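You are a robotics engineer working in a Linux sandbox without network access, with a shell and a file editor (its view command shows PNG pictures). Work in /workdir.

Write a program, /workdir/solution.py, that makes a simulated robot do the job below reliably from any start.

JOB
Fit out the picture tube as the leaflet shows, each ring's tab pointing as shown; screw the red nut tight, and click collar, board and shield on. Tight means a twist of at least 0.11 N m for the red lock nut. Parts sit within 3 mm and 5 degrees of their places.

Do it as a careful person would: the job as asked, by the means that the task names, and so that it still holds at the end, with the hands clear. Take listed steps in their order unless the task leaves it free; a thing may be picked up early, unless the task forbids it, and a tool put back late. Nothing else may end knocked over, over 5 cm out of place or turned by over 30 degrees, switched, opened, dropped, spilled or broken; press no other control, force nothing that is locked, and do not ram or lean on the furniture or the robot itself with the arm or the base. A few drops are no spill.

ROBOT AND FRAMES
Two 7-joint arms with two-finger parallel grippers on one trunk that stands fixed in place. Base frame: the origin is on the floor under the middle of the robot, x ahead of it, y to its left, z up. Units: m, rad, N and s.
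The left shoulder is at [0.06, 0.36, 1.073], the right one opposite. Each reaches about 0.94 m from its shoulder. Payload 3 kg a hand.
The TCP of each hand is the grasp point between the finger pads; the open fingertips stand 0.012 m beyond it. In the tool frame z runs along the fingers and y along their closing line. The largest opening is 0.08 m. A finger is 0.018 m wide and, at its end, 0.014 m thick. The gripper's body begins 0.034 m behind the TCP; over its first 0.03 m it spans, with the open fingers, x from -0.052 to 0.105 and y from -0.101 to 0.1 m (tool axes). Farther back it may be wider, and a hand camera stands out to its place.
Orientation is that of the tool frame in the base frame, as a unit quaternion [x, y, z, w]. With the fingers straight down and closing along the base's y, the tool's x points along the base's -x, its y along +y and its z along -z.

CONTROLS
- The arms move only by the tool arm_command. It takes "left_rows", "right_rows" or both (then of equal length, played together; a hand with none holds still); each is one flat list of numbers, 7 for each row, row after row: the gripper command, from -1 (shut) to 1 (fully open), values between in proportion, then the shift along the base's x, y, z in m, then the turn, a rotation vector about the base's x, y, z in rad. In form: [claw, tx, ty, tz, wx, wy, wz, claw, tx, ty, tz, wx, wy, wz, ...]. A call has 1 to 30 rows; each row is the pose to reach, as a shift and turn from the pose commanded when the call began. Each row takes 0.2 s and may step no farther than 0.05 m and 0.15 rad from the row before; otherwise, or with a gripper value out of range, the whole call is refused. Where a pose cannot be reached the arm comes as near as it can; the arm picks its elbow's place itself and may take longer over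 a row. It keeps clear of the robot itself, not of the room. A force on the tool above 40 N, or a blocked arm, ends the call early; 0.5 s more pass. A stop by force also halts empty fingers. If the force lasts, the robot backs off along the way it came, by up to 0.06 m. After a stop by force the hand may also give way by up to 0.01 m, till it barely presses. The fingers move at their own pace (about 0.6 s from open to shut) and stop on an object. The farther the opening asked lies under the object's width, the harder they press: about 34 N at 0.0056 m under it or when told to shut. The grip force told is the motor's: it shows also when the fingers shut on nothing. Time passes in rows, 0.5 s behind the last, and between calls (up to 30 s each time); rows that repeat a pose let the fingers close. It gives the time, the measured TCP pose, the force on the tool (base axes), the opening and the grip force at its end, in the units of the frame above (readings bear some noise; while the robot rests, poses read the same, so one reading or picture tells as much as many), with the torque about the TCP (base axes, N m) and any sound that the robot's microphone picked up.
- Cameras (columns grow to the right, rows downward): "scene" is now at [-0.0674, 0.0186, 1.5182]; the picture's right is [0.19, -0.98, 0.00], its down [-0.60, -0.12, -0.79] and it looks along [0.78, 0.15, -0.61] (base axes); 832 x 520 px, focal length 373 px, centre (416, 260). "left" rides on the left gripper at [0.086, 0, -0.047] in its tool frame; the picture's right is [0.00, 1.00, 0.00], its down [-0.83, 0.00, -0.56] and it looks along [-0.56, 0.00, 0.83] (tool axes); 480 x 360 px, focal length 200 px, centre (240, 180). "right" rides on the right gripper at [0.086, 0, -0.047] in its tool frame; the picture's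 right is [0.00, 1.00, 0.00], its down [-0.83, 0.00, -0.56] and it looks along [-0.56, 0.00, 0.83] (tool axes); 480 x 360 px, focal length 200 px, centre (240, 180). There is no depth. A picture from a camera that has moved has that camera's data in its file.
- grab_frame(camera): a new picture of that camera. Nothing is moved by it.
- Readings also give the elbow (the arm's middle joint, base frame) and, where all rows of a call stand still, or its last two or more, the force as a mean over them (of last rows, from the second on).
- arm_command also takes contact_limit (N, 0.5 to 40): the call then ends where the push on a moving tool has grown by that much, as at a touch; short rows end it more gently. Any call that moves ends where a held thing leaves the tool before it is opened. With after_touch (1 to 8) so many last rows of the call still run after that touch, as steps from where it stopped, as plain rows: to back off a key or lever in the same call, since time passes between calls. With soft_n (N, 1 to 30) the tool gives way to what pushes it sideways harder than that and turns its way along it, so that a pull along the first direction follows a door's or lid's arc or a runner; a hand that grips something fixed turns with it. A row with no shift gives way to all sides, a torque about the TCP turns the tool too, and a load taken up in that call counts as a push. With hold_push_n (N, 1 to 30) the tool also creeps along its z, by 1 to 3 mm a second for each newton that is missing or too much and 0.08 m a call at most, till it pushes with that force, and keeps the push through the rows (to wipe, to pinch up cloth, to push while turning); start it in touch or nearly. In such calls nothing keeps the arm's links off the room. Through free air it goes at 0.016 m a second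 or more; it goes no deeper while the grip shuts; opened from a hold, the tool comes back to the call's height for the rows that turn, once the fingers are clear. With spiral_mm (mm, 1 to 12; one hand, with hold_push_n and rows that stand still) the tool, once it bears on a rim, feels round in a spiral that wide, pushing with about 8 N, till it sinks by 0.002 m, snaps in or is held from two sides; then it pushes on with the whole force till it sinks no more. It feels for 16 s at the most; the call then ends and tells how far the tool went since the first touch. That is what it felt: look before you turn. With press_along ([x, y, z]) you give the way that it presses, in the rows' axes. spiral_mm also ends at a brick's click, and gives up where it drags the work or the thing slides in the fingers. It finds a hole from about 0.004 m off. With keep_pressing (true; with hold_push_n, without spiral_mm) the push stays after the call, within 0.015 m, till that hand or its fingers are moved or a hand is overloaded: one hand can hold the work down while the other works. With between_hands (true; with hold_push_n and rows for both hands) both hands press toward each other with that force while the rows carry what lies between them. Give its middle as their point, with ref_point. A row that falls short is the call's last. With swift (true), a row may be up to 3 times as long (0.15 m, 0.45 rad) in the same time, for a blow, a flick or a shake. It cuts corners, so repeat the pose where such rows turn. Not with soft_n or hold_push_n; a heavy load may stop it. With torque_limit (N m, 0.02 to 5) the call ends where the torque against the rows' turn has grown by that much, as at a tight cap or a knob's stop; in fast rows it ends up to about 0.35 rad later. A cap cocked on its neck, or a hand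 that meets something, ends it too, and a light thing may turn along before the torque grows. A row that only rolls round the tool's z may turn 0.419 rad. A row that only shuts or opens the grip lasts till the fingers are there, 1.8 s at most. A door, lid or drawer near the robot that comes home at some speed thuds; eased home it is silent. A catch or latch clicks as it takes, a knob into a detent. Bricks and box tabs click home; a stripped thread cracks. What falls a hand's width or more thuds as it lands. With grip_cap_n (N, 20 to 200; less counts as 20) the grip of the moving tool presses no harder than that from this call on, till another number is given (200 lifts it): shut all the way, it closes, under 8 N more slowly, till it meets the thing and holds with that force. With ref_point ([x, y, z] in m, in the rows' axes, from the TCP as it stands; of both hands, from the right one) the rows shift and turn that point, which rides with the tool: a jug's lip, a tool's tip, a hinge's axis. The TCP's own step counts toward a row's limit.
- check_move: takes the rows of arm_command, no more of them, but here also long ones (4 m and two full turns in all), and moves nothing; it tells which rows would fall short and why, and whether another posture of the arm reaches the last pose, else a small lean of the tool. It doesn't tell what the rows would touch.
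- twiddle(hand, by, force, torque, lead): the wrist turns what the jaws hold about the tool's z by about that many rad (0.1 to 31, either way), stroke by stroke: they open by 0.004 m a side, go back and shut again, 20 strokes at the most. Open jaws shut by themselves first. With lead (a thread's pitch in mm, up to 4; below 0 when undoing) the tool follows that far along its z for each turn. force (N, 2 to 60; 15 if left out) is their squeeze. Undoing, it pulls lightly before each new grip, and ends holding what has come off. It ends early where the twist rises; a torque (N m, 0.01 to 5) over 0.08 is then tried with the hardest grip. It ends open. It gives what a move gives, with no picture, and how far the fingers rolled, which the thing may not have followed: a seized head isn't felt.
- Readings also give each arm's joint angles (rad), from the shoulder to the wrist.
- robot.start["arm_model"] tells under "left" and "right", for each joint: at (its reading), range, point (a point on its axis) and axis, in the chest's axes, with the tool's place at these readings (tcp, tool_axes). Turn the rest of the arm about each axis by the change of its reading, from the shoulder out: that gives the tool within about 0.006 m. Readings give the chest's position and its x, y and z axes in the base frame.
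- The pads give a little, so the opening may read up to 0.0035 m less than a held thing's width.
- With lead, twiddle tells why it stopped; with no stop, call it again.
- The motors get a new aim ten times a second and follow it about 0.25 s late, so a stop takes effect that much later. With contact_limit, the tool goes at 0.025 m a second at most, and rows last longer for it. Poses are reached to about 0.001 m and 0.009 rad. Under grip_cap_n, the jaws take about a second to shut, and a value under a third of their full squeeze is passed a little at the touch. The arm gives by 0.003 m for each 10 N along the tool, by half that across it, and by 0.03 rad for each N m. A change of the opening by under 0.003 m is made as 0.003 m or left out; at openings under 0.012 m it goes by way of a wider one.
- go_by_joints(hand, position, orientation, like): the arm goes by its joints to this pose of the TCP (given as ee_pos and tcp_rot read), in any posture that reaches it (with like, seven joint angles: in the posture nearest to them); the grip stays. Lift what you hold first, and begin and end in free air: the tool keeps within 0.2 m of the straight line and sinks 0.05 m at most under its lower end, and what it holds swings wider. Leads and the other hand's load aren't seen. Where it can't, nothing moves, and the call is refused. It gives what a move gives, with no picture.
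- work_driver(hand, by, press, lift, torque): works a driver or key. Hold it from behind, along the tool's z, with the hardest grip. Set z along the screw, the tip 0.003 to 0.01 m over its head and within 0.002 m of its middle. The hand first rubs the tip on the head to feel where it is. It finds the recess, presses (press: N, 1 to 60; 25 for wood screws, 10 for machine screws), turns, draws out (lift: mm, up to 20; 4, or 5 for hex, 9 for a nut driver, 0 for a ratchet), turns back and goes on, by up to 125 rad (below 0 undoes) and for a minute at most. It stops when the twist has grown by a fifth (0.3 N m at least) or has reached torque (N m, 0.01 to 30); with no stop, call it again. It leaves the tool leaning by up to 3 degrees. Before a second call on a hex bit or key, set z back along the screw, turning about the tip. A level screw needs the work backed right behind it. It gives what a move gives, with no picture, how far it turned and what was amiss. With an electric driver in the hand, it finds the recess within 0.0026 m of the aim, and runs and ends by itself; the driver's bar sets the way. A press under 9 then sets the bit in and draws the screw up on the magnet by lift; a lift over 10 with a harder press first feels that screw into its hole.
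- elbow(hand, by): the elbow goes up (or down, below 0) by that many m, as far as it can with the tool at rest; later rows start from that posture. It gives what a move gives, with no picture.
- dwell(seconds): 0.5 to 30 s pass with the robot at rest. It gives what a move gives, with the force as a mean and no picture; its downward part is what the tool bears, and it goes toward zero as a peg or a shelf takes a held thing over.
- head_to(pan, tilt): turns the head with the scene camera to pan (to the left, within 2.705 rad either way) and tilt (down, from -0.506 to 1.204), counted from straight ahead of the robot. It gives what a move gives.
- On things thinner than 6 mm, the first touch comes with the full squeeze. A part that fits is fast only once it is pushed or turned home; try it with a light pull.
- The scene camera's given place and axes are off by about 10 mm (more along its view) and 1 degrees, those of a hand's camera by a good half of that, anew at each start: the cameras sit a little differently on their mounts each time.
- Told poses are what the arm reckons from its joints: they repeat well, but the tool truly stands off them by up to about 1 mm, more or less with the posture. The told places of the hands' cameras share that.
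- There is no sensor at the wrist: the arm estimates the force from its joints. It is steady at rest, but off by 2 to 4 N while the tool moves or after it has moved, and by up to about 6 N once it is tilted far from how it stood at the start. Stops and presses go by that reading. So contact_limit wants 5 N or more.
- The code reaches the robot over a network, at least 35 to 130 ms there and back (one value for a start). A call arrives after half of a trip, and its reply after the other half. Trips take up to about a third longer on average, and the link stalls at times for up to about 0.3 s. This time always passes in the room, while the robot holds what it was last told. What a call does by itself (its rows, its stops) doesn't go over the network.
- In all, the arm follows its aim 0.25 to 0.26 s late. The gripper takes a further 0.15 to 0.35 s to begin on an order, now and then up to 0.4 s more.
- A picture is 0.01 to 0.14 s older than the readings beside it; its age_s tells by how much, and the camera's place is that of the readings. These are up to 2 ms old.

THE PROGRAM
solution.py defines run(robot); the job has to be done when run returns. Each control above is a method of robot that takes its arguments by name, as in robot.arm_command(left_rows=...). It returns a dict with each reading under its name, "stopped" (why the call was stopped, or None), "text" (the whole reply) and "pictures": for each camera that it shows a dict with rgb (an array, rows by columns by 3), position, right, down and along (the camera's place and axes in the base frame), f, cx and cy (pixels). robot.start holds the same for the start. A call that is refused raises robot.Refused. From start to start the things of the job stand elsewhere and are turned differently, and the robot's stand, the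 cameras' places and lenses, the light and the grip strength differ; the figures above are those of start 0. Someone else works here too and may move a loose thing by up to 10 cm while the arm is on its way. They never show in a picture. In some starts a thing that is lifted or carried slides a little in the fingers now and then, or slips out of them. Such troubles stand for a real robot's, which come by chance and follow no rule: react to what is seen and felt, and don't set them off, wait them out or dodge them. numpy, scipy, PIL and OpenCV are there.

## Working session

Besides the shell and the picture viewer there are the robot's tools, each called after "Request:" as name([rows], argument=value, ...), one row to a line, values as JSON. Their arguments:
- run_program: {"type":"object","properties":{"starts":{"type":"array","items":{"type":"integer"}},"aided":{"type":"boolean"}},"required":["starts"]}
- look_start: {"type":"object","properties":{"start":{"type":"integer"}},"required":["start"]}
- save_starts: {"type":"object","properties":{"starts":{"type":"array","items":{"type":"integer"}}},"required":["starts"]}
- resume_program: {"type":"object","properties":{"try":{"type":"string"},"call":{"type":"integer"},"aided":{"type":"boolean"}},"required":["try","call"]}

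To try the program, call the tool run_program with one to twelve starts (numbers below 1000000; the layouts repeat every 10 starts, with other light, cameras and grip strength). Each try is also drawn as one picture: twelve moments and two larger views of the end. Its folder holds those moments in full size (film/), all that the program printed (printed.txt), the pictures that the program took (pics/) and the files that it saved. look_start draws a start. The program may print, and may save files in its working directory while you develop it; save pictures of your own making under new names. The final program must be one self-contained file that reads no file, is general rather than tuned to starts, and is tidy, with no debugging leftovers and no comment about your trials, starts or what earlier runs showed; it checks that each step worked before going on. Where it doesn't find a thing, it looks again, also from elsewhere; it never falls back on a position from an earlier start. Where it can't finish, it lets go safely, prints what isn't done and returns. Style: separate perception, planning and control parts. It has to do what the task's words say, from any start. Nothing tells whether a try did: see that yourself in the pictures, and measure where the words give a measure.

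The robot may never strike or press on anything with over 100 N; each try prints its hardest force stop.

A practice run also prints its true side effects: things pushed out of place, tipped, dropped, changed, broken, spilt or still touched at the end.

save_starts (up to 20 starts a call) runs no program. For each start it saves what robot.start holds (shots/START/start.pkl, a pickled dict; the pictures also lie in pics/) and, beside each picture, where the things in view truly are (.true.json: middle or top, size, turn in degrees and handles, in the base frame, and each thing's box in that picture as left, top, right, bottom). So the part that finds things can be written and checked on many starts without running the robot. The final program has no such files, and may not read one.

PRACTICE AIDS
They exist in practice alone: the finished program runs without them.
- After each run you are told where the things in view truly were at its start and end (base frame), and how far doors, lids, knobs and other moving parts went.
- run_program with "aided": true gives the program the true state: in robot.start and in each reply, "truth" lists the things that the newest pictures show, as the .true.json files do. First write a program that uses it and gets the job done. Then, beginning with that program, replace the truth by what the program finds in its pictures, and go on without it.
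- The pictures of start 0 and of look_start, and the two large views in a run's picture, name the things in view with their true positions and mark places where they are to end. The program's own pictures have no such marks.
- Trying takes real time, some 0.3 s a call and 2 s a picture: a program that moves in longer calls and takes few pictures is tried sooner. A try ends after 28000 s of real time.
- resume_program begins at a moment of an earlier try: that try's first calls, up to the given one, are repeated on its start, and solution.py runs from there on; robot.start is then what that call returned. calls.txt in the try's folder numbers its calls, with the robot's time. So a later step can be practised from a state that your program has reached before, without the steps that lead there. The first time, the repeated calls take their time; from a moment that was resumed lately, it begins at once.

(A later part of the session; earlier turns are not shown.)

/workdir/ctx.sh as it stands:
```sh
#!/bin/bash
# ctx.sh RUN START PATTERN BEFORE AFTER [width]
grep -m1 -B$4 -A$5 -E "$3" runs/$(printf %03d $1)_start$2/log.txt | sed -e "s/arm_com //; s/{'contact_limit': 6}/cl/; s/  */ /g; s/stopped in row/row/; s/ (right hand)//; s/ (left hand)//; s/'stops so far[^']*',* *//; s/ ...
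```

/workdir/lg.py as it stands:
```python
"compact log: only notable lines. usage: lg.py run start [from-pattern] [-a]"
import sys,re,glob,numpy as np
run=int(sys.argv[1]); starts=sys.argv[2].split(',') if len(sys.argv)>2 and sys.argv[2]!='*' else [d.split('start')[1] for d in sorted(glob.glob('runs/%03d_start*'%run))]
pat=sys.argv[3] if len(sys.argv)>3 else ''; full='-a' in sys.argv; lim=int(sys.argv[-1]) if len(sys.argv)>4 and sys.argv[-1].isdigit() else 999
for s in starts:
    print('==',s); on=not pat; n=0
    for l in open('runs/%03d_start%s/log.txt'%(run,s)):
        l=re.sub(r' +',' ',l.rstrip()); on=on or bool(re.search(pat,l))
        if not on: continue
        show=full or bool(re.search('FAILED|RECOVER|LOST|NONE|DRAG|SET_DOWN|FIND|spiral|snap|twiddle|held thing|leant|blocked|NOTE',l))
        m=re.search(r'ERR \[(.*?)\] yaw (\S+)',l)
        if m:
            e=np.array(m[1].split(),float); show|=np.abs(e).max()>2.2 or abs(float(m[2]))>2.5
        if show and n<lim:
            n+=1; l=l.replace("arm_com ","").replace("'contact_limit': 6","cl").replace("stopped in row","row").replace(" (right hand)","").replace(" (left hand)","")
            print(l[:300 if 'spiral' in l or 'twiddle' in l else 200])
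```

Request:
run_program(starts=[40,41,42,43,44,45,46,47,48,49], aided=false)

```text
start 40: the program ran to its end; ended at 497 s after 258 calls; force stops 1, the hardest at 40 N; side effects: pt ring1 on the floor; picture: runs/025_start40/film.png
truly, at the start (base frame, m): picture tube middle [0.695, 0.164, 0.968], turned -76.0 degrees; blue degaussing coil middle [0.703, 0.435, 0.865], turned 9.0 degrees; deflection yoke middle [0.669, 0.47, 0.903], turned -132.0 degrees; purple magnet ring middle [0.685, -0.018, 0.878], turned -90.0 degrees; white spacer middle [0.76, -0.018, 0.878], turned -90.0 degrees; green magnet ring middle [0.684, -0.085, 0.878], turned -90.0 degrees; white spacer middle [0.76, -0.085, 0.878], turned -90.0 degrees; yellow magnet ring middle [0.684, -0.151, 0.878], turned -90.0 degrees; white spacer middle [0.759, -0.152, 0.878], turned -90.0 degrees; red lock nut middle [0.759, -0.219, 0.88], turned 0.0 degrees; steel neck collar middle [0.691, -0.218, 0.88], turned 0.0 degrees; brown neck board middle [0.962, 0.206, 0.871], turned 37.0 degrees; tin shield middle [0.72, -0.285, 0.867], turned 156.0 degrees; yoke rest middle [0.91, 0.335, 0.87], turned -90.0 degrees; ring board middle [0.705, -0.118, 0.869], turned -90.0 degrees; leaflet middle [0.936, -0.075, 0.993], turned -90.0 degrees
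truly, at the end (base frame, m): picture tube middle [0.695, 0.164, 0.968], turned -76.0 degrees; blue degaussing coil middle [0.695, 0.165, 0.887], turned 105.0 degrees; deflection yoke middle [0.694, 0.164, 0.999], turned -75.0 degrees; purple magnet ring middle [0.692, 0.171, 1.006], turned -165.0 degrees; white spacer middle [0.695, 0.164, 1.01], turned -90.0 degrees; green magnet ring middle [0.549, 0.701, 0.002], turned 146.0 degrees; white spacer middle [0.76, -0.085, 0.878], turned -90.0 degrees; yellow magnet ring middle [0.684, -0.151, 0.878], turned -90.0 degrees; white spacer middle [0.759, -0.152, 0.878], turned -90.0 degrees; red lock nut middle [0.759, -0.219, 0.88], turned 0.0 degrees; steel neck collar middle [0.691, -0.218, 0.88], turned 0.0 degrees; brown neck board middle [0.804, 0.316, 0.871], turned 7.0 degrees; tin shield middle [0.72, -0.285, 0.867], turned 156.0 degrees; small spray bottle trigger middle [0.72, 0.619, 1.04], turned to -0.0 degrees (shut 0.0, open 20.0)
truly, parts that move: small spray bottle trigger turns from 0 (shut) to 20 (open) degrees: -0 at the start, -0 to -0 on the way, -0 at the end; right door of the cupboard turns from 0 (shut) to 110 (open) degrees: 0 at the start, 0 to 0 on the way, 0 at the end
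344 go: the green ring slipped out of the fingers
489 find: the green ring was not found
Stopped: the green ring was not found. Not fitted: green ring, spacer, yellow ring, spacer, nut, collar, board, shield.
cpu 228 views 84 elbow -0.364 loose ['green ring', 'spacer', 'yellow ring', 'spacer', 'nut', 'collar', 'board', 'shield']

start 41: the simulator could not run this start; take another

start 42: the program ran to its end; ended at 781 s after 389 calls; force stops 0; side effects: none; picture: runs/025_start42/film.png
truly, at the start (base frame, m): picture tube middle [0.729, 0.155, 0.968], turned -86.0 degrees; blue degaussing coil middle [0.71, 0.397, 0.865], turned -22.0 degrees; deflection yoke middle [0.636, 0.464, 0.905], turned -71.0 degrees; purple magnet ring middle [0.707, -0.04, 0.878], turned -100.0 degrees; white spacer middle [0.782, -0.052, 0.878], turned -100.0 degrees; green magnet ring middle [0.696, -0.105, 0.878], turned -100.0 degrees; white spacer middle [0.77, -0.118, 0.878], turned -100.0 degrees; yellow magnet ring middle [0.685, -0.171, 0.878], turned -100.0 degrees; white spacer middle [0.759, -0.184, 0.878], turned -100.0 degrees; red lock nut middle [0.748, -0.25, 0.88], turned -10.0 degrees; steel neck collar middle [0.681, -0.238, 0.88], turned -10.0 degrees; brown neck board middle [0.893, 0.208, 0.871], turned -165.0 degrees; tin shield middle [0.595, 0.114, 0.867], turned 161.0 degrees; ring board middle [0.711, -0.142, 0.869], turned -100.0 degrees; leaflet middle [0.936, -0.075, 0.993], turned -90.0 degrees; small spray bottle trigger middle [0.72, 0.619, 1.04], turned to -0.0 degrees (shut 0.0, open 20.0)
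truly, at the end (base frame, m): picture tube middle [0.729, 0.155, 0.968], turned -86.0 degrees; blue degaussing coil middle [0.728, 0.157, 0.887], turned 94.0 degrees; deflection yoke middle [0.728, 0.154, 0.999], turned -85.0 degrees; purple magnet ring middle [0.729, 0.162, 1.006], turned -175.0 degrees; white spacer middle [0.729, 0.154, 1.027], turned -100.0 degrees; green magnet ring middle [0.721, 0.154, 1.015], turned -84.0 degrees; yellow magnet ring middle [0.729, 0.147, 1.023], turned 5.0 degrees; red lock nut middle [0.729, 0.155, 1.034], turned -20.0 degrees; steel neck collar middle [0.729, 0.155, 1.045], turned -7.0 degrees; brown neck board middle [0.729, 0.155, 1.076], turned -86.0 degrees; tin shield middle [0.735, 0.155, 1.087], turned 94.0 degrees
truly, parts that move: small spray bottle trigger turns from 0 (shut) to 20 (open) degrees: -0 at the start, -0 to -0 on the way, -0 at the end; right door of the cupboard turns from 0 (shut) to 110 (open) degrees: 0 at the start, 0 to 0 on the way, 0 at the end
cpu 239 views 95 elbow -0.366 loose []

start 43: the program ran to its end; ended at 1185 s after 623 calls; force stops 0; side effects: none; picture: runs/025_start43/film.png
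truly, at the start (base frame, m): picture tube middle [0.705, 0.044, 0.968], turned -85.0 degrees; blue degaussing coil middle [0.786, 0.298, 0.865], turned 91.0 degrees; deflection yoke middle [0.94, 0.112, 0.902], turned 136.0 degrees; purple magnet ring middle [0.725, -0.12, 0.878], turned -90.0 degrees; white spacer middle [0.8, -0.12, 0.878], turned -90.0 degrees; green magnet ring middle [0.725, -0.187, 0.878], turned -90.0 degrees; white spacer middle [0.8, -0.187, 0.878], turned -90.0 degrees; yellow magnet ring middle [0.725, -0.253, 0.878], turned -90.0 degrees; white spacer middle [0.8, -0.253, 0.878], turned -90.0 degrees; red lock nut middle [0.8, -0.32, 0.88], turned 0.0 degrees; steel neck collar middle [0.732, -0.32, 0.88], turned 0.0 degrees; brown neck board middle [0.946, 0.4, 0.875], turned 87.0 degrees; tin shield middle [0.739, -0.389, 0.867], turned 86.0 degrees; ring board middle [0.745, -0.22, 0.869], turned -90.0 degrees; small spray bottle trigger middle [0.77, 0.519, 1.04], turned to -0.0 degrees (shut 0.0, open 20.0)
truly, at the end (base frame, m): picture tube middle [0.705, 0.044, 0.968], turned -85.0 degrees; blue degaussing coil middle [0.705, 0.045, 0.887], turned 95.0 degrees; deflection yoke middle [0.704, 0.044, 0.999], turned -84.0 degrees; purple magnet ring middle [0.705, 0.052, 1.006], turned -176.0 degrees; white spacer middle [0.705, 0.045, 1.027], turned -92.0 degrees; green magnet ring middle [0.698, 0.045, 1.015], turned -87.0 degrees; white spacer middle [0.705, 0.045, 1.019], turned -82.0 degrees; yellow magnet ring middle [0.706, 0.038, 1.023], turned 4.0 degrees; white spacer middle [0.705, 0.045, 1.01], turned -91.0 degrees; red lock nut middle [0.705, 0.045, 1.034], turned -15.0 degrees; steel neck collar middle [0.705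, 0.044, 1.045], turned -124.0 degrees; brown neck board middle [0.705, 0.044, 1.076], turned -85.0 degrees; tin shield middle [0.711, 0.045, 1.087], turned 95.0 degrees
truly, parts that move: small spray bottle trigger turns from 0 (shut) to 20 (open) degrees: -0 at the start, -0 to -0 on the way, -0 at the end; right door of the cupboard turns from 0 (shut) to 110 (open) degrees: 0 at the start, 0 to 0 on the way, 0 at the end
128 attempt: the coil is not in its place
790 attempt: the collar does not go on
931 attempt: the collar does not go on
994 put_on: the right arm did not get through (stopped in row 2 (right hand): the held thing left the tool; the commanded 
cpu 269 views 116 elbow -0.385 loose []

start 44: the program ran to its end; ended at 977 s after 453 calls; force stops 0; side effects: none; picture: runs/025_start44/film.png
truly, at the start (base frame, m): picture tube middle [0.671, 0.167, 0.968], turned 105.0 degrees; blue degaussing coil middle [0.698, 0.436, 0.865], turned 12.0 degrees; deflection yoke middle [0.634, 0.42, 0.903], turned 89.0 degrees; purple magnet ring middle [0.685, -0.033, 0.878], turned -85.0 degrees; white spacer middle [0.76, -0.026, 0.878], turned -85.0 degrees; green magnet ring middle [0.691, -0.099, 0.878], turned -85.0 degrees; white spacer middle [0.766, -0.092, 0.878], turned -85.0 degrees; yellow magnet ring middle [0.697, -0.165, 0.878], turned -85.0 degrees; white spacer middle [0.772, -0.158, 0.878], turned -85.0 degrees; red lock nut middle [0.778, -0.225, 0.88], turned 5.0 degrees; steel neck collar middle [0.711, -0.231, 0.88], turned 5.0 degrees; brown neck board middle [0.931, 0.191, 0.871], turned 169.0 degrees; tin shield middle [0.621, -0.053, 0.875], turned 171.0 degrees; ring board middle [0.714, -0.13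, 0.869], turned -85.0 degrees
truly, at the end (base frame, m): picture tube middle [0.671, 0.167, 0.968], turned 105.0 degrees; blue degaussing coil middle [0.672, 0.167, 0.887], turned -75.0 degrees; deflection yoke middle [0.671, 0.167, 0.999], turned 106.0 degrees; purple magnet ring middle [0.672, 0.16, 1.006], turned 16.0 degrees; white spacer middle [0.671, 0.167, 1.027], turned -89.0 degrees; green magnet ring middle [0.678, 0.169, 1.015], turned 105.0 degrees; yellow magnet ring middle [0.669, 0.174, 1.023], turned -165.0 degrees; red lock nut middle [0.67, 0.167, 1.034], turned 115.0 degrees; steel neck collar middle [0.671, 0.167, 1.045], turned -148.0 degrees; brown neck board middle [0.671, 0.167, 1.076], turned 105.0 degrees; tin shield middle [0.665, 0.165, 1.087], turned 105.0 degrees; ring board middle [0.719, -0.128, 0.869], turned -85.0 degrees
truly, parts that move: small spray bottle trigger turns from 0 (shut) to 20 (open) degrees: -0 at the start, -0 to -0 on the way, -0 at the end; right door of the cupboard turns from 0 (shut) to 110 (open) degrees: 0 at the start, 0 to 0 on the way, 0 at the end
626 go: the right arm has no free way
811 go: the right arm has no free way
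901 go: the right arm did not get through (stopped in row 16 (right hand): the arm was blocked (forearm on something o
cpu 264 views 113 elbow -0.430 loose []

start 45: the program ran to its end; ended at 720 s after 348 calls; force stops 0; side effects: none; picture: runs/025_start45/film.png
truly, at the start (base frame, m): picture tube middle [0.694, 0.132, 0.968], turned -6.0 degrees; blue degaussing coil middle [0.688, 0.391, 0.865], turned 174.0 degrees; deflection yoke middle [0.67, 0.398, 0.898], turned -23.0 degrees; purple magnet ring middle [0.692, -0.038, 0.878], turned -88.0 degrees; white spacer middle [0.767, -0.036, 0.878], turned -88.0 degrees; green magnet ring middle [0.694, -0.105, 0.878], turned -88.0 degrees; white spacer middle [0.769, -0.103, 0.878], turned -88.0 degrees; yellow magnet ring middle [0.696, -0.172, 0.878], turned -88.0 degrees; white spacer middle [0.771, -0.169, 0.878], turned -88.0 degrees; red lock nut middle [0.774, -0.236, 0.88], turned 2.0 degrees; steel neck collar middle [0.706, -0.238, 0.88], turned 2.0 degrees; brown neck board middle [0.853, 0.464, 0.871], turned 1.0 degrees; tin shield middle [0.621, -0.217, 0.874], turned 171.0 degrees; ring board middle [0.715, -0.138, 0.869], turned -88.0 degrees
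truly, at the end (base frame, m): picture tube middle [0.694, 0.132, 0.968], turned -6.0 degrees; blue degaussing coil middle [0.695, 0.133, 0.887], turned 174.0 degrees; deflection yoke middle [0.695, 0.131, 0.999], turned -7.0 degrees; purple magnet ring middle [0.688, 0.133, 1.006], turned -98.0 degrees; white spacer middle [0.694, 0.132, 1.027], turned -101.0 degrees; green magnet ring middle [0.694, 0.125, 1.015], turned -8.0 degrees; yellow magnet ring middle [0.702, 0.131, 1.023], turned 82.0 degrees; red lock nut middle [0.695, 0.132, 1.034], turned -7.0 degrees; steel neck collar middle [0.694, 0.132, 1.045], turned -15.0 degrees; brown neck board middle [0.694, 0.132, 1.076], turned -7.0 degrees; tin shield middle [0.695, 0.138, 1.087], turned 174.0 degrees
truly, parts that move: small spray bottle trigger turns from 0 (shut) to 20 (open) degrees: -0 at the start, -0 to -0 on the way, -0 at the end; right door of the cupboard turns from 0 (shut) to 110 (open) degrees: 0 at the start, 0 to 0 on the way, 0 at the end
127 attempt: the coil is not in its place
609 take: the fingers met something on the way to the board
cpu 220 views 84 elbow -0.396 loose []

start 46: the program ran to its end; ended at 899 s after 457 calls; force stops 0; side effects: none; picture: runs/025_start46/film.png
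truly, at the start (base frame, m): picture tube middle [0.652, 0.15, 0.968], turned -85.0 degrees; blue degaussing coil middle [0.667, 0.397, 0.865], turned -177.0 degrees; deflection yoke middle [0.65, 0.467, 0.905], turned -4.0 degrees; purple magnet ring middle [0.648, -0.038, 0.878], turned -88.0 degrees; white spacer middle [0.723, -0.035, 0.878], turned -88.0 degrees; green magnet ring middle [0.65, -0.104, 0.878], turned -88.0 degrees; white spacer middle [0.725, -0.102, 0.878], turned -88.0 degrees; yellow magnet ring middle [0.652, -0.171, 0.878], turned -88.0 degrees; white spacer middle [0.728, -0.168, 0.878], turned -88.0 degrees; red lock nut middle [0.73, -0.235, 0.88], turned 2.0 degrees; steel neck collar middle [0.662, -0.237, 0.88], turned 2.0 degrees; brown neck board middle [0.856, 0.479, 0.879], turned -51.0 degrees; tin shield middle [0.568, -0.141, 0.872], turned 14.0 degrees; ring board middle [0.671, -0.137, 0.869], turned -88.0 degrees; leaflet middle [0.89, -0.053, 0.993], turned -89.0 degrees
truly, at the end (base frame, m): picture tube middle [0.651, 0.15, 0.968], turned -85.0 degrees; blue degaussing coil middle [0.652, 0.15, 0.887], turned 95.0 degrees; deflection yoke middle [0.65, 0.15, 0.999], turned -83.0 degrees; purple magnet ring middle [0.65, 0.157, 1.006], turned -175.0 degrees; white spacer middle [0.651, 0.151, 1.027], turned -90.0 degrees; green magnet ring middle [0.644, 0.149, 1.015], turned -84.0 degrees; yellow magnet ring middle [0.652, 0.143, 1.023], turned 6.0 degrees; red lock nut middle [0.651, 0.15, 1.034], turned -10.0 degrees; steel neck collar middle [0.651, 0.15, 1.045], turned -10.0 degrees; brown neck board middle [0.651, 0.15, 1.076], turned -85.0 degrees; tin shield middle [0.657, 0.151, 1.087], turned 96.0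 degrees
truly, parts that move: small spray bottle trigger turns from 0 (shut) to 20 (open) degrees: -0 at the start, -0 to -0 on the way, -0 at the end; right door of the cupboard turns from 0 (shut) to 110 (open) degrees: 0 at the start, 0 to 0 on the way, 0 at the end
225 attempt: the coil is not in its place
369 attempt: the purple ring is not in its place
cpu 252 views 114 elbow -0.399 loose []

start 47: the program ran to its end; ended at 226 s after 112 calls; force stops 0; side effects: none; picture: runs/025_start47/film.png
truly, at the start (base frame, m): picture tube middle [0.616, -0.299, 0.968], turned -141.0 degrees; blue degaussing coil middle [0.769, -0.063, 0.865], turned 47.0 degrees; deflection yoke middle [0.827, -0.222, 0.898], turned 126.0 degrees; purple magnet ring middle [0.482, -0.426, 0.878], turned -133.0 degrees; white spacer middle [0.537, -0.478, 0.878], turned -133.0 degrees; green magnet ring middle [0.436, -0.475, 0.878], turned -133.0 degrees; white spacer middle [0.491, -0.527, 0.878], turned -133.0 degrees; yellow magnet ring middle [0.39, -0.524, 0.878], turned -133.0 degrees; white spacer middle [0.446, -0.575, 0.878], turned -133.0 degrees; red lock nut middle [0.4, -0.624, 0.88], turned -43.0 degrees; steel neck collar middle [0.35, -0.578, 0.88], turned -43.0 degrees; brown neck board middle [0.836, -0.457, 0.871], turned 2.0 degrees; tin shield middle [0.335, -0.493, 0.875], turned 73.0 degrees; ring board middle [0.428, -0.513, 0.869], turned -133.0 degrees; leaflet middle [0.609, -0.645, 0.993], turned -133.0 degrees
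truly, at the end (base frame, m): picture tube middle [0.616, -0.299, 0.968], turned -141.0 degrees; blue degaussing coil middle [0.615, -0.298, 0.887], turned 39.0 degrees; deflection yoke middle [0.827, -0.222, 0.898], turned 126.0 degrees; purple magnet ring middle [0.482, -0.426, 0.878], turned -133.0 degrees; white spacer middle [0.537, -0.478, 0.878], turned -133.0 degrees; green magnet ring middle [0.436, -0.475, 0.878], turned -133.0 degrees; white spacer middle [0.491, -0.527, 0.878], turned -133.0 degrees; yellow magnet ring middle [0.39, -0.524, 0.878], turned -133.0 degrees; white spacer middle [0.446, -0.575, 0.878], turned -133.0 degrees; red lock nut middle [0.4, -0.624, 0.88], turned -43.0 degrees; steel neck collar middle [0.35, -0.578, 0.88], turned -43.0 degrees; tin shield middle [0.335, -0.493, 0.875], turned 73.0 degrees; ring board middle [0.428, -0.513, 0.869], turned -133.0 degrees; yoke rest middle [0.88, -0.336, 0.87], turned -135.0 degrees; leaflet middle [0.609, -0.645, 0.993], turned -133.0 degrees; board rest middle [0.965, -0.251, 0.868], turned -135.0 degrees
truly, parts that move: small spray bottle trigger turns from 0 (shut) to 20 (open) degrees: -0 at the start, -0 to -0 on the way, -0 at the end
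209 attempt: the coil is not in its place
7, in lay_ready
    self.bring_near(part)
    ~~~~~~~~~~~~~~~^^^^^^
  File "solution.py", line 2305, in bring_near
    plan = self.approach(part, self.planner.next_move)
  File "solution.py", line 2577, in g
    try: return f(self, *a)
                ~^^^^^^^^^^
  File "solution.py", line 2207, in approach
    plan = plan_for(part)
  File "solution.py", line 1727, in next_move
    plan = self.fitting(part) or self.shifting(part)
                                 ~~~~~~~~~~~~~^^^^^^
  File "solution.py", line 1656, in shifting
    goals, costs = self.free_spots(arm, part)
                   ~~~~~~~~~~~~~~~^^^^^^^^^^^
  File "solution.py", line 1640, in free_spots
    costs[(np.abs(rim - points[:, 2]).max(0) > MM) | (room < 6 * MM) | (stretch > 0.79) | (own > 0.88)] = np.inf
                  ~~~~^~~~~~~~~~~~~~
ValueError: operands could not be broadcast together with shapes (8,) (2178,) 

cpu 55 views 41 elbow -0.371 loose ['yoke', 'purple ring', 'spacer', 'green ring', 'spacer', 'yellow ring', 'spacer', 'nut', 'collar', 'board', 'shield']

start 48: the program ran to its end; ended at 807 s after 375 calls; force stops 0; side effects: pt board rest was pushed out of place; picture: runs/025_start48/film.png
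truly, at the start (base frame, m): picture tube middle [0.672, 0.147, 0.968], turned 84.0 degrees; blue degaussing coil middle [0.731, 0.473, 0.865], turned 175.0 degrees; deflection yoke middle [0.786, 0.357, 0.901], turned -90.0 degrees; purple magnet ring middle [0.68, -0.033, 0.878], turned -91.0 degrees; white spacer middle [0.755, -0.034, 0.878], turned -91.0 degrees; green magnet ring middle [0.679, -0.099, 0.878], turned -91.0 degrees; white spacer middle [0.754, -0.1, 0.878], turned -91.0 degrees; yellow magnet ring middle [0.678, -0.166, 0.878], turned -91.0 degrees; white spacer middle [0.753, -0.167, 0.878], turned -91.0 degrees; red lock nut middle [0.752, -0.234, 0.88], turned -1.0 degrees; steel neck collar middle [0.684, -0.233, 0.88], turned -1.0 degrees; brown neck board middle [0.952, 0.505, 0.871], turned -172.0 degrees; tin shield middle [0.583, -0.018, 0.867], turned 59.0 degrees; ring board middle [0.699, -0.133, 0.869], turned -91.0 degrees
truly, at the end (base frame, m): picture tube middle [0.704, 0.201, 0.968], turned 82.0 degrees; blue degaussing coil middle [0.703, 0.201, 0.887], turned 82.0 degrees; deflection yoke middle [0.705, 0.201, 0.999], turned 82.0 degrees; purple magnet ring middle [0.704, 0.194, 1.006], turned -6.0 degrees; green magnet ring middle [0.712, 0.201, 1.015], turned 83.0 degrees; yellow magnet ring middle [0.706, 0.209, 1.023], turned 172.0 degrees; red lock nut middle [0.704, 0.202, 1.034], turned -11.0 degrees; steel neck collar middle [0.704, 0.201, 1.045], turned -7.0 degrees; brown neck board middle [0.704, 0.201, 1.076], turned 82.0 degrees; tin shield middle [0.698, 0.202, 1.087], turned 82.0 degrees
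truly, parts that move: small spray bottle trigger turns from 0 (shut) to 20 (open) degrees: -0 at the start, -0 to -0 on the way, -0 at the end; right door of the cupboard turns from 0 (shut) to 110 (open) degrees: 0 at the start, 0 to 0 on the way, 0 at the end
cpu 232 views 95 elbow -0.365 loose []

start 49: the program ran to its end; ended at 740 s after 370 calls; force stops 0; side effects: none; picture: runs/025_start49/film.png
truly, at the start (base frame, m): picture tube middle [0.723, 0.166, 0.968], turned -92.0 degrees; blue degaussing coil middle [0.669, 0.41, 0.865], turned -88.0 degrees; deflection yoke middle [0.933, 0.203, 0.898], turned 167.0 degrees; purple magnet ring middle [0.667, -0.026, 0.878], turned -90.0 degrees; white spacer middle [0.743, -0.026, 0.878], turned -90.0 degrees; green magnet ring middle [0.667, -0.093, 0.878], turned -90.0 degrees; white spacer middle [0.743, -0.093, 0.878], turned -90.0 degrees; yellow magnet ring middle [0.667, -0.16, 0.878], turned -90.0 degrees; white spacer middle [0.743, -0.16, 0.878], turned -90.0 degrees; red lock nut middle [0.743, -0.226, 0.88], turned 0.0 degrees; steel neck collar middle [0.675, -0.226, 0.88], turned 0.0 degrees; brown neck board middle [0.805, 0.503, 0.871], turned 93.0 degrees; tin shield middle [0.579, 0.053, 0.867], turned -27.0 degrees; ring board middle [0.688, -0.126, 0.869], turned -90.0 degrees; small spray bottle trigger middle [0.72, 0.619, 1.04], turned to -0.0 degrees (shut 0.0, open 20.0)
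truly, at the end (base frame, m): picture tube middle [0.723, 0.166, 0.968], turned -92.0 degrees; blue degaussing coil middle [0.722, 0.166, 0.887], turned -92.0 degrees; deflection yoke middle [0.722, 0.166, 0.999], turned -91.0 degrees; purple magnet ring middle [0.723, 0.173, 1.006], turned 179.0 degrees; white spacer middle [0.723, 0.166, 1.027], turned -91.0 degrees; green magnet ring middle [0.716, 0.166, 1.015], turned -91.0 degrees; yellow magnet ring middle [0.723, 0.158, 1.023], turned -2.0 degrees; red lock nut middle [0.723, 0.166, 1.034], turned -14.0 degrees; steel neck collar middle [0.723, 0.166, 1.045], turned -2.0 degrees; brown neck board middle [0.723, 0.166, 1.076], turned -92.0 degrees; tin shield middle [0.729, 0.165, 1.087], turned -93.0 degrees
truly, parts that move: small spray bottle trigger turns from 0 (shut) to 20 (open) degrees: -0 at the start, -0 to -0 on the way, -0 at the end; right door of the cupboard turns from 0 (shut) to 110 (open) degrees: 0 at the start, 0 to 0 on the way, 0 at the end
cpu 224 views 87 elbow -0.368 loose []
```

```bash
cd /workdir; ./ctx.sh 25 40 "slipped" 10 8 240; grep -n "40" runs/025_start40/printed.txt | head -3; grep -n -i "force\|stopped" runs/025_start40/log.txt | grep -v TOUCH | cut -c1-220
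```

```text
 331 c177 TAKE green ring left yaw 45 lean 18 cost 0.7 goal [0.695, 0.165, 1.012]
 333 c178 l {} [689.4, -86.4, 911.9] F [0.9, 0.1, -0.3] gap 0.0564 J3 0.007 []
 334 c179 l {} [689.3, -86.4, 911.9] F [0.9, 0.1, -0.1] gap 0.0564 J3 0.007 []
 336 c180 l cl [689.4, -86.2, 886.4] F [0.3, -0.2, 0.7] gap 0.0564 J3 0.007 []
 338 c181 l {} [689.4, -86.2, 886.4] F [0.2, -0.1, 0.5] gap 0.0414 J3 0.007 []
 339 c182 l {} [689.6, -86.3, 898.3] F [0.3, 1.0, -0.8] gap 0.0414 J3 0.009 []
 340 c183 l {} [689.2, -86.5, 933.2] F [0.7, 1.6, 0.9] gap 0.0414 J3 -0.024 []
 340 c184 held_pose v55 green ring [690.8, -84.0, 922.7] y179 t0 d[ 0. 0.1 -0.2 0.1 -0.3 0.3] | 0.85/0.73 0.86/0.74
 340 c184 LINE_UP
 344 c185 l {} [692.6, 162.8, 1097.3] F [1.3, -0.2, -0.4] gap 0.0 J3 -0.091 ['heard: thud', 'row 13: the held thing left the tool']
 344 c185 FAILED the green ring slipped out of the fingers
 344 c185 RECOVER
 345 c186 l {} [692.5, 162.9, 1137.0] F [0.7, -0.2, -1.5] gap 0.0 J3 -0.086 ['heard: thud', ]
 345 c186 ATTEMPT green ring
 345 c186 FIND green ring
 345 c187 fitted_pose v56 green ring None off | 0.00/0.52 0.00/0.39 0.00/0.30 0.00/0.25
 345 c187 track_tube v56 [694.2, 164.9, 859.5] y-166 t0 | 0.61/0.78
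 349 c188 l {} [675.4, 201.0, 1100.0] F [0.3, -0.1, 0.5] gap 0.0 J3 -0.122 []
 349 c189 fitted_pose v57 green ring None off | 0.00/0.31 0.00/0.27 0.00/0.30 0.00/0.27
20: 111 c61      l arm_com {'contact_limit': 6} [768.2, 369.3, 871.3] F [-0.1, -1.4, 2.3] gap 0.0238 J3 0.323 ['stops so far: 1, the hardest at 40 N', 'stopped in row 10 (left hand): the force on the tool passed its limi
172: 344 c185      l arm_com {} [692.6, 162.8, 1097.3] F [1.3, -0.2, -0.4] gap 0.0 J3 -0.091 ['heard: thud', 'stops so far: 1, the hardest at 40 N', 'stopped in row 13 (left hand): the held thing left the tool']
```

View /workdir/runs/025_start40/film.png

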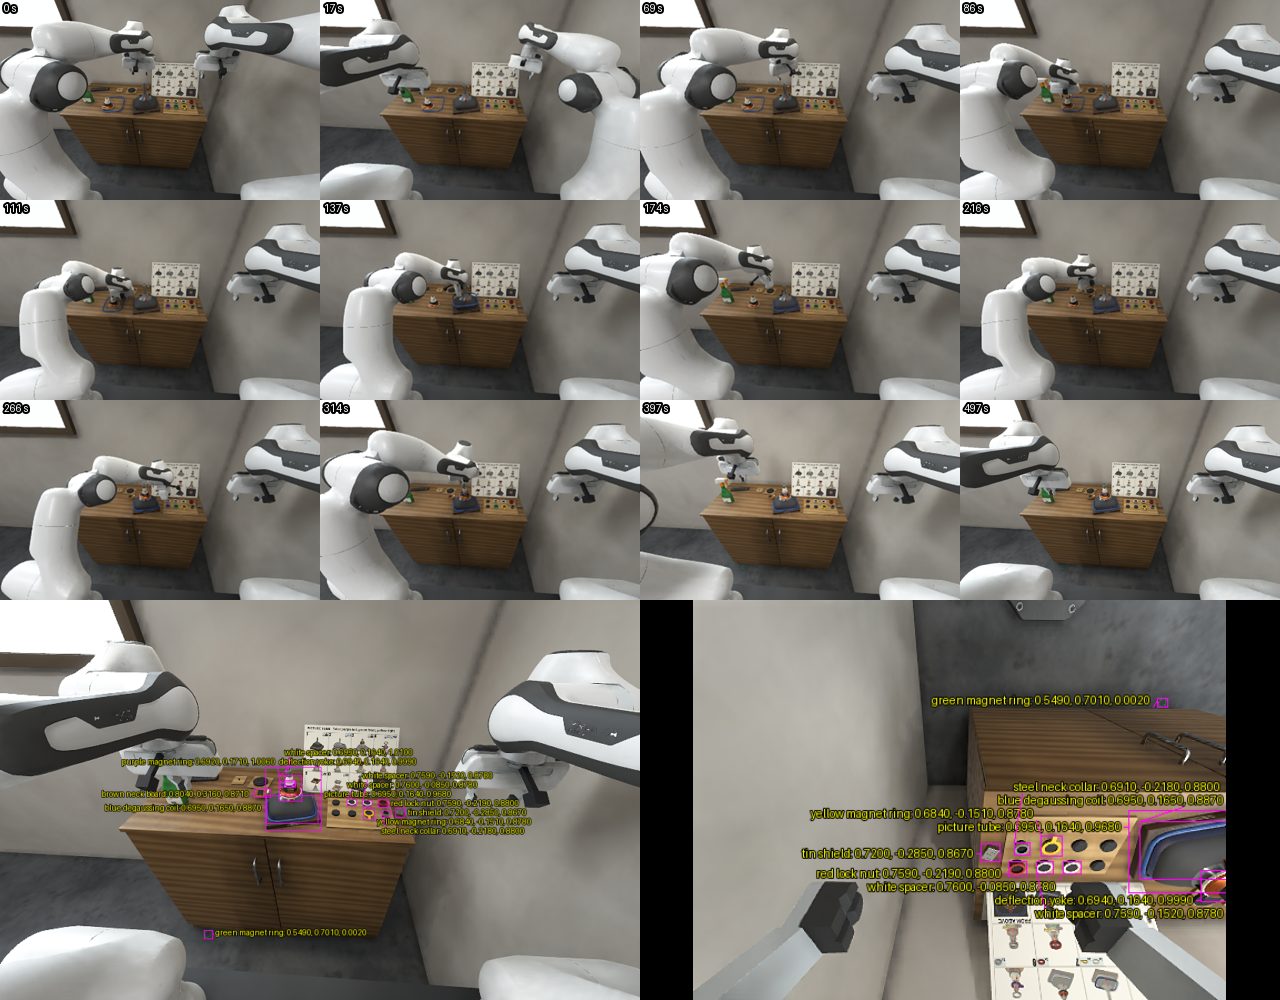

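```bash
cd /workdir; sed -n 14,26p runs/025_start40/log.txt | cut -c1-200; echo; echo ==48; python3 lg.py 25 48 | cut -c1-230 | head -40; cat runs/025_start48/printed.txt | head
```

```text
  94 c48    held_pose v21 yoke [698.8, 433.8, 891.2] y137 t1 d[-0.1  0.1  0.1 -0.  -0.5  0.5] | 0.66/0.56 0.65/0.57
  97 c50      l arm_com {'contact_limit': 6} [699.1, 432.9, 935.2] F [0.4, -1.1, -1.3] gap 0.0287 J3 0.302 ['stopped in row 8 (left hand): TOUCH']
  98 c51      l arm_com {'contact_limit': 6} [698.6, 432.8, 935.1] F [0.2, -0.7, -1.9] gap 0.0287 J3 0.3 ['stopped in row 3 (left hand): TOUCH']
 102 c54   APPROACH coil
 106 c58    confirm v23 coil [702.9, 436.1, 859.8] y98 t0 | 0.91/0.86 0.88/0.81 0.83/0.75 0.83/0.75
 106 c58   TAKE coil left yaw 95 lean 0 cost 0.6 goal [0.694, 0.164, 0.882]
 111 c61      l arm_com {'contact_limit': 6} [768.2, 369.3, 871.3] F [-0.1, -1.4, 2.3] gap 0.0238 J3 0.323 ['stops so far: 1, the hardest at 40 N', 'stopped in row 10 (left hand): the force on the too
 112 c62      l arm_com {} [768.0, 369.5, 872.3] F [0.2, -1.3, 0.8] gap 0.0238 J3 0.323 ['stops so far: 1, the hardest at 40 N']
 114 c63      l arm_com {} [768.0, 369.4, 872.3] F [0.2, -1.3, 0.9] gap 0.0089 J3 0.323 ['stops so far: 1, the hardest at 40 N']
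 115 c64      l arm_com {} [768.0, 369.2, 883.3] F [-0.4, 0.0, -1.4] gap 0.0089 J3 0.33 ['stops so far: 1, the hardest at 40 N']
 116 c65      l arm_com {} [768.0, 370.0, 919.1] F [-0.1, -0.6, -0.8] gap 0.0089 J3 0.344 ['stops so far: 1, the hardest at 40 N']
 116 c66    held_pose v24 coil [703.2, 437.9, 905.7] y97 t1 d[ 0.7 -0.8  0.2 -0.5 -0.6  1. ] | 0.87/0.95 0.89/0.96
 116 c66   LINE_UP

==48
== 48
 75 c34 track_tube v17 [671.8, 146.9, 860.1] y-6 t0 LOST | -0.03/0.05
 75 c34 FIND tube
 108 c55 SET_DOWN
 180 c93 DRAG board left shift [-105.2 -76.4 0. ] turn 20
 196 c99 FIND board
 260 c127 l {'hold_push_n': 8, 'spiral_mm': 4} [703.8, 201.0, 1042.0] F [0.8, 2.5, -0.5] gap 0.0282 J3 0.227 ['the left tool went since the first touch: [-0.0009, 0.0004, 0.0]', 'row 10: it sank and bears again, or is held from tw
 540 c269 SET_DOWN
 652 c303 l twiddle {'by': 14, 'force': 15, 'torque': 0.22, 'lead': 1.0} [704.1, 200.5, 1045.8] F [0.0, 1.7, 1.0] gap 0.0598 J3 0.41 ['fingers rolled: 13.998', 'strokes: 6']
 689 c304 l twiddle {'by': 14, 'force': 15, 'torque': 0.22, 'lead': 1.0} [704.3, 200.9, 1045.0] F [0.8, 1.6, 0.4] gap 0.0589 J3 0.143 ['fingers rolled: 4.887', 'strokes: 4', 'stopped: the twist at the wrist rose to the torque aske
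 721 c323 l {'hold_push_n': 29} [703.0, 203.7, 1054.7] F [-4.6, 2.7, 27.8] gap 0.0304 J3 0.391 ['heard: snap']
 757 c346 l {'hold_push_n': 15, 'spiral_mm': 4} [702.6, 200.8, 1086.6] F [-0.2, 2.5, 1.2] gap 0.0554 J3 0.546 ['the left tool went since the first touch: [-0.0008, 0.0005, -0.0075]', 'row 10: it sank and bears again, or is held fr
 760 c347 l {'hold_push_n': 29} [702.5, 201.2, 1085.3] F [-4.9, 4.8, 30.2] gap 0.0554 J3 0.546 ['heard: snap']
 798 c370 l {'hold_push_n': 29} [698.5, 201.8, 1094.5] F [-8.1, 3.3, 28.8] gap 0.0374 J3 0.161 ['heard: snap']
cpu 232 views 95 elbow -0.365 loose []
```

```bash
cd /workdir; cat src/34_search.py
```

```text
class Area:
    """A level rectangle: the pose of its middle and half its sizes along x and y."""

    def __init__(self, frame, half):
        self.frame, self.half = frame, np.asarray(half, float)

    @property
    def level(self):
        return self.frame[2, 3]

    def inset(self, points):
        """How far inside the rectangle's edges points lie, as seen from above."""
        return (self.half - np.abs(apply(inverse(self.frame), points)[..., :2])).min(-1)

    def around(self, point, reach):
        return Area(placed_at(self.frame, np.r_[point[:2], self.level]), (reach, reach))


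class TopView:
    """Views merged into pictures of an area from straight above, at any height over it."""

    def __init__(self, views, area, cell):
        self.views, self.cell, self.layers = views, cell, {}
        self.corner = area.frame @ pose((*-area.half, 0))
        self.size = tuple(np.ceil(2 * area.half / cell).astype(int) + 1)

    def place(self, column, row):
        return apply(self.corner, self.cell * np.stack([column, row, 0 * row], -1))

    def warp(self, view, image, height):
        """A view's image as it falls on the level at `height`."""
        grid = self.corner @ [[self.cell, 0, 0], [0, self.cell, 0], [0, 0, height], [0, 0, 1]]
        lens = np.array([[view.focal, 0, view.centre[0]], [0, view.focal, view.centre[1]], [0, 0, 1]])
        matrix = lens @ (inverse(view.camera) @ grid)[:3]
        depth = matrix[2, 0] * np.arange(self.size[0]) + matrix[2, 1] * np.arange(self.size[1])[:, None] + matrix[2, 2]
        warped = cv2.warpPerspective(image, matrix, self.size, flags=cv2.INTER_LINEAR | cv2.WARP_INVERSE_MAP)
        return warped * (depth > 0.03)

    def layer(self, colour, height):
        """The match with a colour at that height; nearer and steeper views count for more."""
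        step = round(height / (4 * MM))
        if (colour, step) not in self.layers:
            total, weights = 0, 1e-9
            for view in self.views:
                weight = view.steepness ** 6 / np.float32(view.eye[2] - self.corner[2, 3]) ** 4
                total = total + self.warp(view, view.colour(colour) * weight, step * 4 * MM)
                weights = weights + self.warp(view, weight, step * 4 * MM)
            self.layers[colour, step] = np.float32(total / weights)
        return self.layers[colour, step]

    def candidates(self, kind, lifts):
        """Yields upright poses for a part at one of the `lifts` with their scores, best first."""
        margin = int(np.ceil((1.06 * kind.radius + 5 * MM) / self.cell)) + 1
        ticks = np.arange(-margin, margin + 0.1, 0.5) * self.cell
        rays = unit(np.dstack([*np.meshgrid(ticks, ticks), np.full((len(ticks),) * 2, -20.0)]))
        samples = colour_samples(kind, np.eye(4), 20 * UP, rays, ticks[1] - ticks[0])
        yaws = spread(0, kind.period, min(15 * DEG, 2.5 * self.cell / kind.radius))
        best, choice = np.full(self.size[::-1], -9.0, np.float32), np.zeros(self.size[::-1], int)
        options = list(itertools.product(lifts, yaws))
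        for number, (lift, yaw) in enumerate(options):
            score = np.zeros_like(best)
            for colour, (points, weights) in samples.items():
                points = apply(upright(UP * lift, yaw), points)
                cells = np.round(points[:, :2] / self.cell).astype(int).clip(-margin, margin) + margin
                bands = np.round((points[:, 2] - lift) / (4 * self.cell))
                for band in np.unique(bands):
                    kernel, mine = np.zeros((2 * margin + 1,) * 2, np.float32), bands == band
                    np.add.at(kernel, (cells[mine, 1], cells[mine, 0]), weights[mine])
                    score += cv2.filter2D(self.layer(colour, points[mine, 2].mean()), -1, kernel)
            choice[score > best] = number
            best = np.maximum(best, score)
        while best.max() > 0.1:
            row, column = np.unravel_index(best.argmax(), best.shape)
            lift, yaw = options[choice[row, column]]
            yield self.corner @ upright((column * self.cell, row * self.cell, lift), yaw), best[row, column]
            cv2.circle(best, (int(column), int(row)), int(0.8 * kind.radius / self.cell), -9.0, -1)


def amid_wood(views, points):
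    """Which points have wood round them in the views that show them."""
    wood, seen = 0, 0
    for view in views:
        pixels, mask = view.project(points)[0], np.float32(view.steepness > 0.3)
        wood = wood + sample(cv2.blur(view.colour("table") * mask, (41, 41)), pixels)
        seen = seen + sample(cv2.blur(mask, (41, 41)), pixels)
    return wood > 0.2 * seen


def find_table(views, points):
    """The table top: the wooden rectangle on the level where most feature points lie, or None."""
    heights = np.sort(points[amid_wood(views, points), 2])
    if len(heights) < 8:
        return None
    counts = np.searchsorted(heights, heights + 0.025) - np.arange(len(heights))
    level = heights[counts.argmax() + counts.max() // 5]
    top = TopView(views, Area(pose((0.7, 0, level)), (0.7, 1.1)), 5 * MM)
    wood = ndimage.binary_opening(top.layer("table", 0) > 0.6, np.ones((3, 3)))
    labels, count = ndimage.label(ndimage.binary_dilation(wood, iterations=6))
    if not count:
        return None
    wood &= labels == np.bincount(labels[labels > 0]).argmax()
    cells, rim = (top.place(*np.nonzero(mask)[::-1]) for mask in (wood, wood & ~ndimage.binary_erosion(wood)))

    def straightness(frame):
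        offsets = (rim @ frame[:3, :2] + 3) / top.cell
        return sum((ndimage.gaussian_filter1d(np.bincount(np.int32(row * 4)) * 1.0, 4) ** 2).sum() for row in offsets.T)
    yaw = yaw_of(max((upright(UP * level, yaw) for yaw in np.arange(0, 90, 0.5) * DEG), key=straightness))
    boxes = []
    for frame in (upright(UP * level, yaw), upright(UP * level, yaw - np.pi / 2)):
        low, high = np.quantile(cells @ frame[:3, :2], (0.005, 0.995), axis=0)
        boxes.append(Area(frame @ pose((*(low + high) / 2, 0)), (high - low) / 2))
    table = min(boxes, key=lambda box: box.half[0])
    return Area(shifted(table.frame, grain_height(views, table) * UP), table.half + 5 * MM)


def grain_height(views, area):
    """The height over an area at which the wood's grain agrees best between the views."""
    top, heights = TopView(views, area, 2.5 * MM), np.arange(-14, 8.1, 2) * MM
    grains = []
    for view in views:
        grey = np.log(view.smooth.sum(2) + 0.05)
        wood = cv2.erode(np.float32(view.colour("table") > 0.5) * view.steepness, np.ones((9, 9)))
        grains.append(np.clip(grey - cv2.GaussianBlur(grey, (0, 0), 3), -0.04, 0.04) * wood)
    agreement = []
    for height in heights:
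        layers = np.array([top.warp(view, grain, height) for view, grain in zip(views, grains)])
        together, apart = (cv2.resize(sums, (5, 11), interpolation=cv2.INTER_AREA).ravel()
                           for sums in (layers.sum(0) ** 2, (layers ** 2).sum(0)))
        agreement.append(together / (apart + 1e-5))
    agreement = np.array(agreement).T
    best = agreement[:, 1:-1].argmax(1)
    before, peak, after = (agreement[np.arange(len(best)), best + k] for k in range(3))
    sharpness = 2 * peak - before - after
    levels = heights[best + 1] + (after - before) / np.maximum(sharpness, 1e-6) * MM
    clear = (peak > np.maximum(before, after)) & (sharpness >= np.median(sharpness))
    return np.quantile(levels[clear], 0.3) if clear.any() else 0.0


def best_views(views, point, count):
    """The views that show a point from nearest by."""
    def distance(view):
        pixel, depth = view.project(point)
        shown = depth > 0.03 and np.abs(pixel - view.centre).max() < 400 and sample(view.steepness, pixel) > 0
        return norm(point - view.eye) if shown else np.inf
    return [view for view in sorted(views, key=distance)[:count] if np.isfinite(distance(view))]


def turned_to_mark(kind, frame, views, others):
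    """A ring's or the yoke's pose, turned so that its front lies where its tab or terminal shows.

    If no view shows that mark, the front is put on the side that is seen least.
    """
    bearings = np.arange(72) * 5 * DEG
    outward = heading(bearings)
    if kind is YOKE:
        colour, points, normals = "tan", 26.5 * MM * outward + 28 * MM * UP, outward
    else:
        colour, points, normals = kind.shape[0].colour, 30 * MM * outward + kind.height * UP, UP
    points, normals = apply(frame, points), normals @ frame[:3, :3].T
    shown, weights = np.full(72, 0.3), np.ones(72)
    for view in views:
        pixels, depth = view.project(points)
        rays = unit(points - view.eye)
        weight = (np.maximum(-(rays * normals).sum(1) - 0.15, 0) / depth) ** 2 * (sample(view.steepness, pixels) > 0)
        weight *= cast(others, view.eye, rays)[0] > norm(points - view.eye)
        shown, weights = shown + weight * sample(view.colour(colour), pixels), weights + weight
    evidence = ndimage.gaussian_filter1d(shown / weights, 3 if kind is YOKE else 1.5, mode="wrap")
    return frame @ upright((0, 0, 0), bearings[evidence.argmax()])


def paler_way_round(frame, views):
    """The ring board's pose or the one with the same posts the other way round, by its pale wood."""
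    strip = np.array(list(itertools.product((65, 80), range(-120, 121, 10), [8]))) * MM

    def paleness(candidate):
        return sum(sample(view.hsv[..., 2] * view.colour("wood"), view.project(apply(candidate, strip))[0]).mean()
                   for view in views)
    return max(frame, frame @ upright((-40 * MM, 0, 0), np.pi), key=paleness)


def measure(kind, views, guess, slack, others=(), turned=False):
    """Fits a loose thing that lies within about `slack` of a guess, level or leaning.

    `turned` says that the guess may be turned quite wrongly.
    """
    turn, lean = np.clip(2 * slack / kind.radius, 2 * DEG, 15 * DEG), min(10 * DEG, 6 * MM / kind.radius)
    fits = []
    for yaw in (0.0, *kind.mistakes) if turned else (0.0,):
        start = guess @ upright((0, 0, 0), yaw)
        fits.append(Fit(kind, views, upright(start[:3, 3], yaw_of(start)),
                        [slack, slack, min(slack, 4 * MM), 0.2 * DEG, 0.2 * DEG, turn], others=others))
        if kind.name not in (TUBE.name, TRAY.name):
            fits.append(Fit(kind, views, start, [slack, slack, slack, lean, lean, turn], others=others))
            fits[-1].merit -= 0.06
    fit = max(fits, key=lambda fit: fit.merit)
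    if turned and kind in (YOKE, TRAY, *RINGS):
        guess = paler_way_round(fit.frame, views) if kind is TRAY else turned_to_mark(kind, fit.frame, views, others)
        lean = 3 * DEG if tilt_of(guess) > 1 * DEG else 0.2 * DEG
        fit = Fit(kind, views, guess, [2 * MM] * 3 + [lean, lean, min(turn, 5 * DEG)], others=others, search=False)
    return fit


def search(kind, views, area, others=(), taken=(), count=1):
    """The `count` best fits of a kind of part in an area, away from the `taken` bodies."""
    cell = max(2 * MM, round(kind.radius / 20, 3))
    lifts = (4 * MM, 16 * MM) if kind.height < 10 * MM and kind is not COIL else (0.0,)
    fits, scores = [], []
    for frame, score in TopView(views, area, cell).candidates(kind, lifts):
        if any(body.distance(apply(frame, kind.skin)).min() < -2 * MM or
               norm(body.frame[:3, 3] - frame[:3, 3]) < 15 * MM for body in taken):
            continue
        if len(scores) >= count and (score < 0.6 * scores[count - 1] or len(scores) >= count + 3):
            break
        scores.append(score)
        near = best_views(views, frame[:3, 3], 4)
        if near:
            fits.append(measure(kind, near, frame, max(4 * MM, cell), others, turned=True))
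    return sorted((fit for fit in fits if fit.good), key=lambda fit: -fit.merit)[:count]


def silhouettes(view, bodies):
    """1 where a view shows one of the bodies, or nearly."""
    mask = np.zeros_like(view.steepness)
    for body in bodies:
        for solid in body.kind.shape:
            pixels, depth = view.project(apply(body.frame, solid.edges(UP, 8 * MM)[0]))
            if depth.min() > 0.03:
                hull = cv2.convexHull(np.int32(pixels))
                cv2.fillConvexPoly(mask, hull, 1)
                cv2.polylines(mask, [hull], True, 1, 5)
    return mask


def find_leaflet(views, points, table, bodies):
    """The leaflet as a sloping slab through the feature points over the table, or None."""
    points = points[(points[:, 2] > table.level + 0.02) & (table.inset(points) > 0)]
    if len(points) < 15:
        return None
    triples = points[np.random.default_rng(0).integers(len(points), size=(600, 3))]
    normals = unit(np.cross(triples[:, 1] - triples[:, 0], triples[:, 2] - triples[:, 0]))
    on = np.abs(np.einsum("tpi,ti->tp", points - triples[:, :1], normals)) < 4 * MM
    on &= (np.abs(np.abs(normals[:, 2]) - 0.55) < 0.35)[:, None]
    points = points[on[on.sum(1).argmax()]]
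    if len(points) < 15:
        return None
    normal = np.linalg.svd(points - points.mean(0), full_matrices=False)[2][2]
    normal, along = normal * np.sign(normal[2]), unit(np.cross(UP, normal * np.sign(normal[2])))
    frame = np.eye(4)
    frame[:3] = np.c_[along, np.cross(normal, along), normal, points.mean(0)]
    frame = frame @ pose((0, (table.level - frame[2, 3]) / frame[2, 1], 0))
    sideways = np.arange(-100, 101) * 4 * MM
    grid = apply(frame, np.dstack(np.meshgrid(sideways, np.arange(0.01, 0.12, 0.01), 0)))
    paper, weights = 0, 0.1
    for view in views:
        pixels = view.project(grid)[0]
        weight = sample(view.steepness * (1 - silhouettes(view, bodies)), pixels)
        paper, weights = paper + (weight * (1 - sample(view.colour("wood"), pixels))).sum(0), weights + weight.sum(0)
    runs = ndimage.label((paper / weights > 0.6) & (table.inset(grid[0]) > 0))[0]
    if not runs.any():
        return None
    ends = sideways[runs == np.bincount(runs[runs > 0]).argmax()][[0, -1]] / MM
    return Body(Kind("leaflet", [Box(None, ends, (0, 320), (-200, 2))]), frame)


class Clutter:
    """Whatever else stands on the table, as a grid of distances to it.

    Space counts as free where two views look through it at bare wood or at a known body.
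    Tall things are taken to overhang at the top.
    """

    CELL = 8 * MM

    def __init__(self, views, table, bodies):
        top = TopView(views, table, self.CELL)
        levels, free = np.arange(0, 0.28, self.CELL), 0
        for view in views:
            wood = cv2.morphologyEx(cv2.medianBlur(view.colour("wood"), 3), cv2.MORPH_OPEN, np.ones((5, 5)))
            clear = np.maximum(wood > 0.5, silhouettes(view, bodies)) * view.open
            free += np.array([top.warp(view, clear, level) > 0.7 for level in levels])
        heights = self.CELL * (np.cumsum(free >= 2, 0) == 0).sum(0)
        heights *= table.inset(top.place(*np.meshgrid(*map(np.arange, top.size)))) > 0.025
        heights *= ndimage.binary_opening(heights > 0, np.ones((2, 2)))
        tall = ndimage.binary_opening(heights > 0.14, np.ones((2, 2)))
        overhang = (ndimage.distance_transform_edt(~tall) * self.CELL < 0.045) & tall.any()
        solid = (levels[:, None, None] < heights) | (overhang & (levels > 0.14)[:, None, None])
        solid[0, -1, -1] = True
        self.corner, self.grid = top.corner, (ndimage.distance_transform_edt(~solid) - 1) * self.CELL

    def distance(self, points):
        cells = apply(inverse(self.corner), points)[:, ::-1] / self.CELL
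        inside = np.clip(cells, 0, np.subtract(self.grid.shape, 1))
        near, beyond = ndimage.map_coordinates(self.grid, inside.T, order=1), norm(cells - inside) * self.CELL
        return np.where(beyond > 0, np.hypot(np.maximum(near, 0), beyond), near)
```

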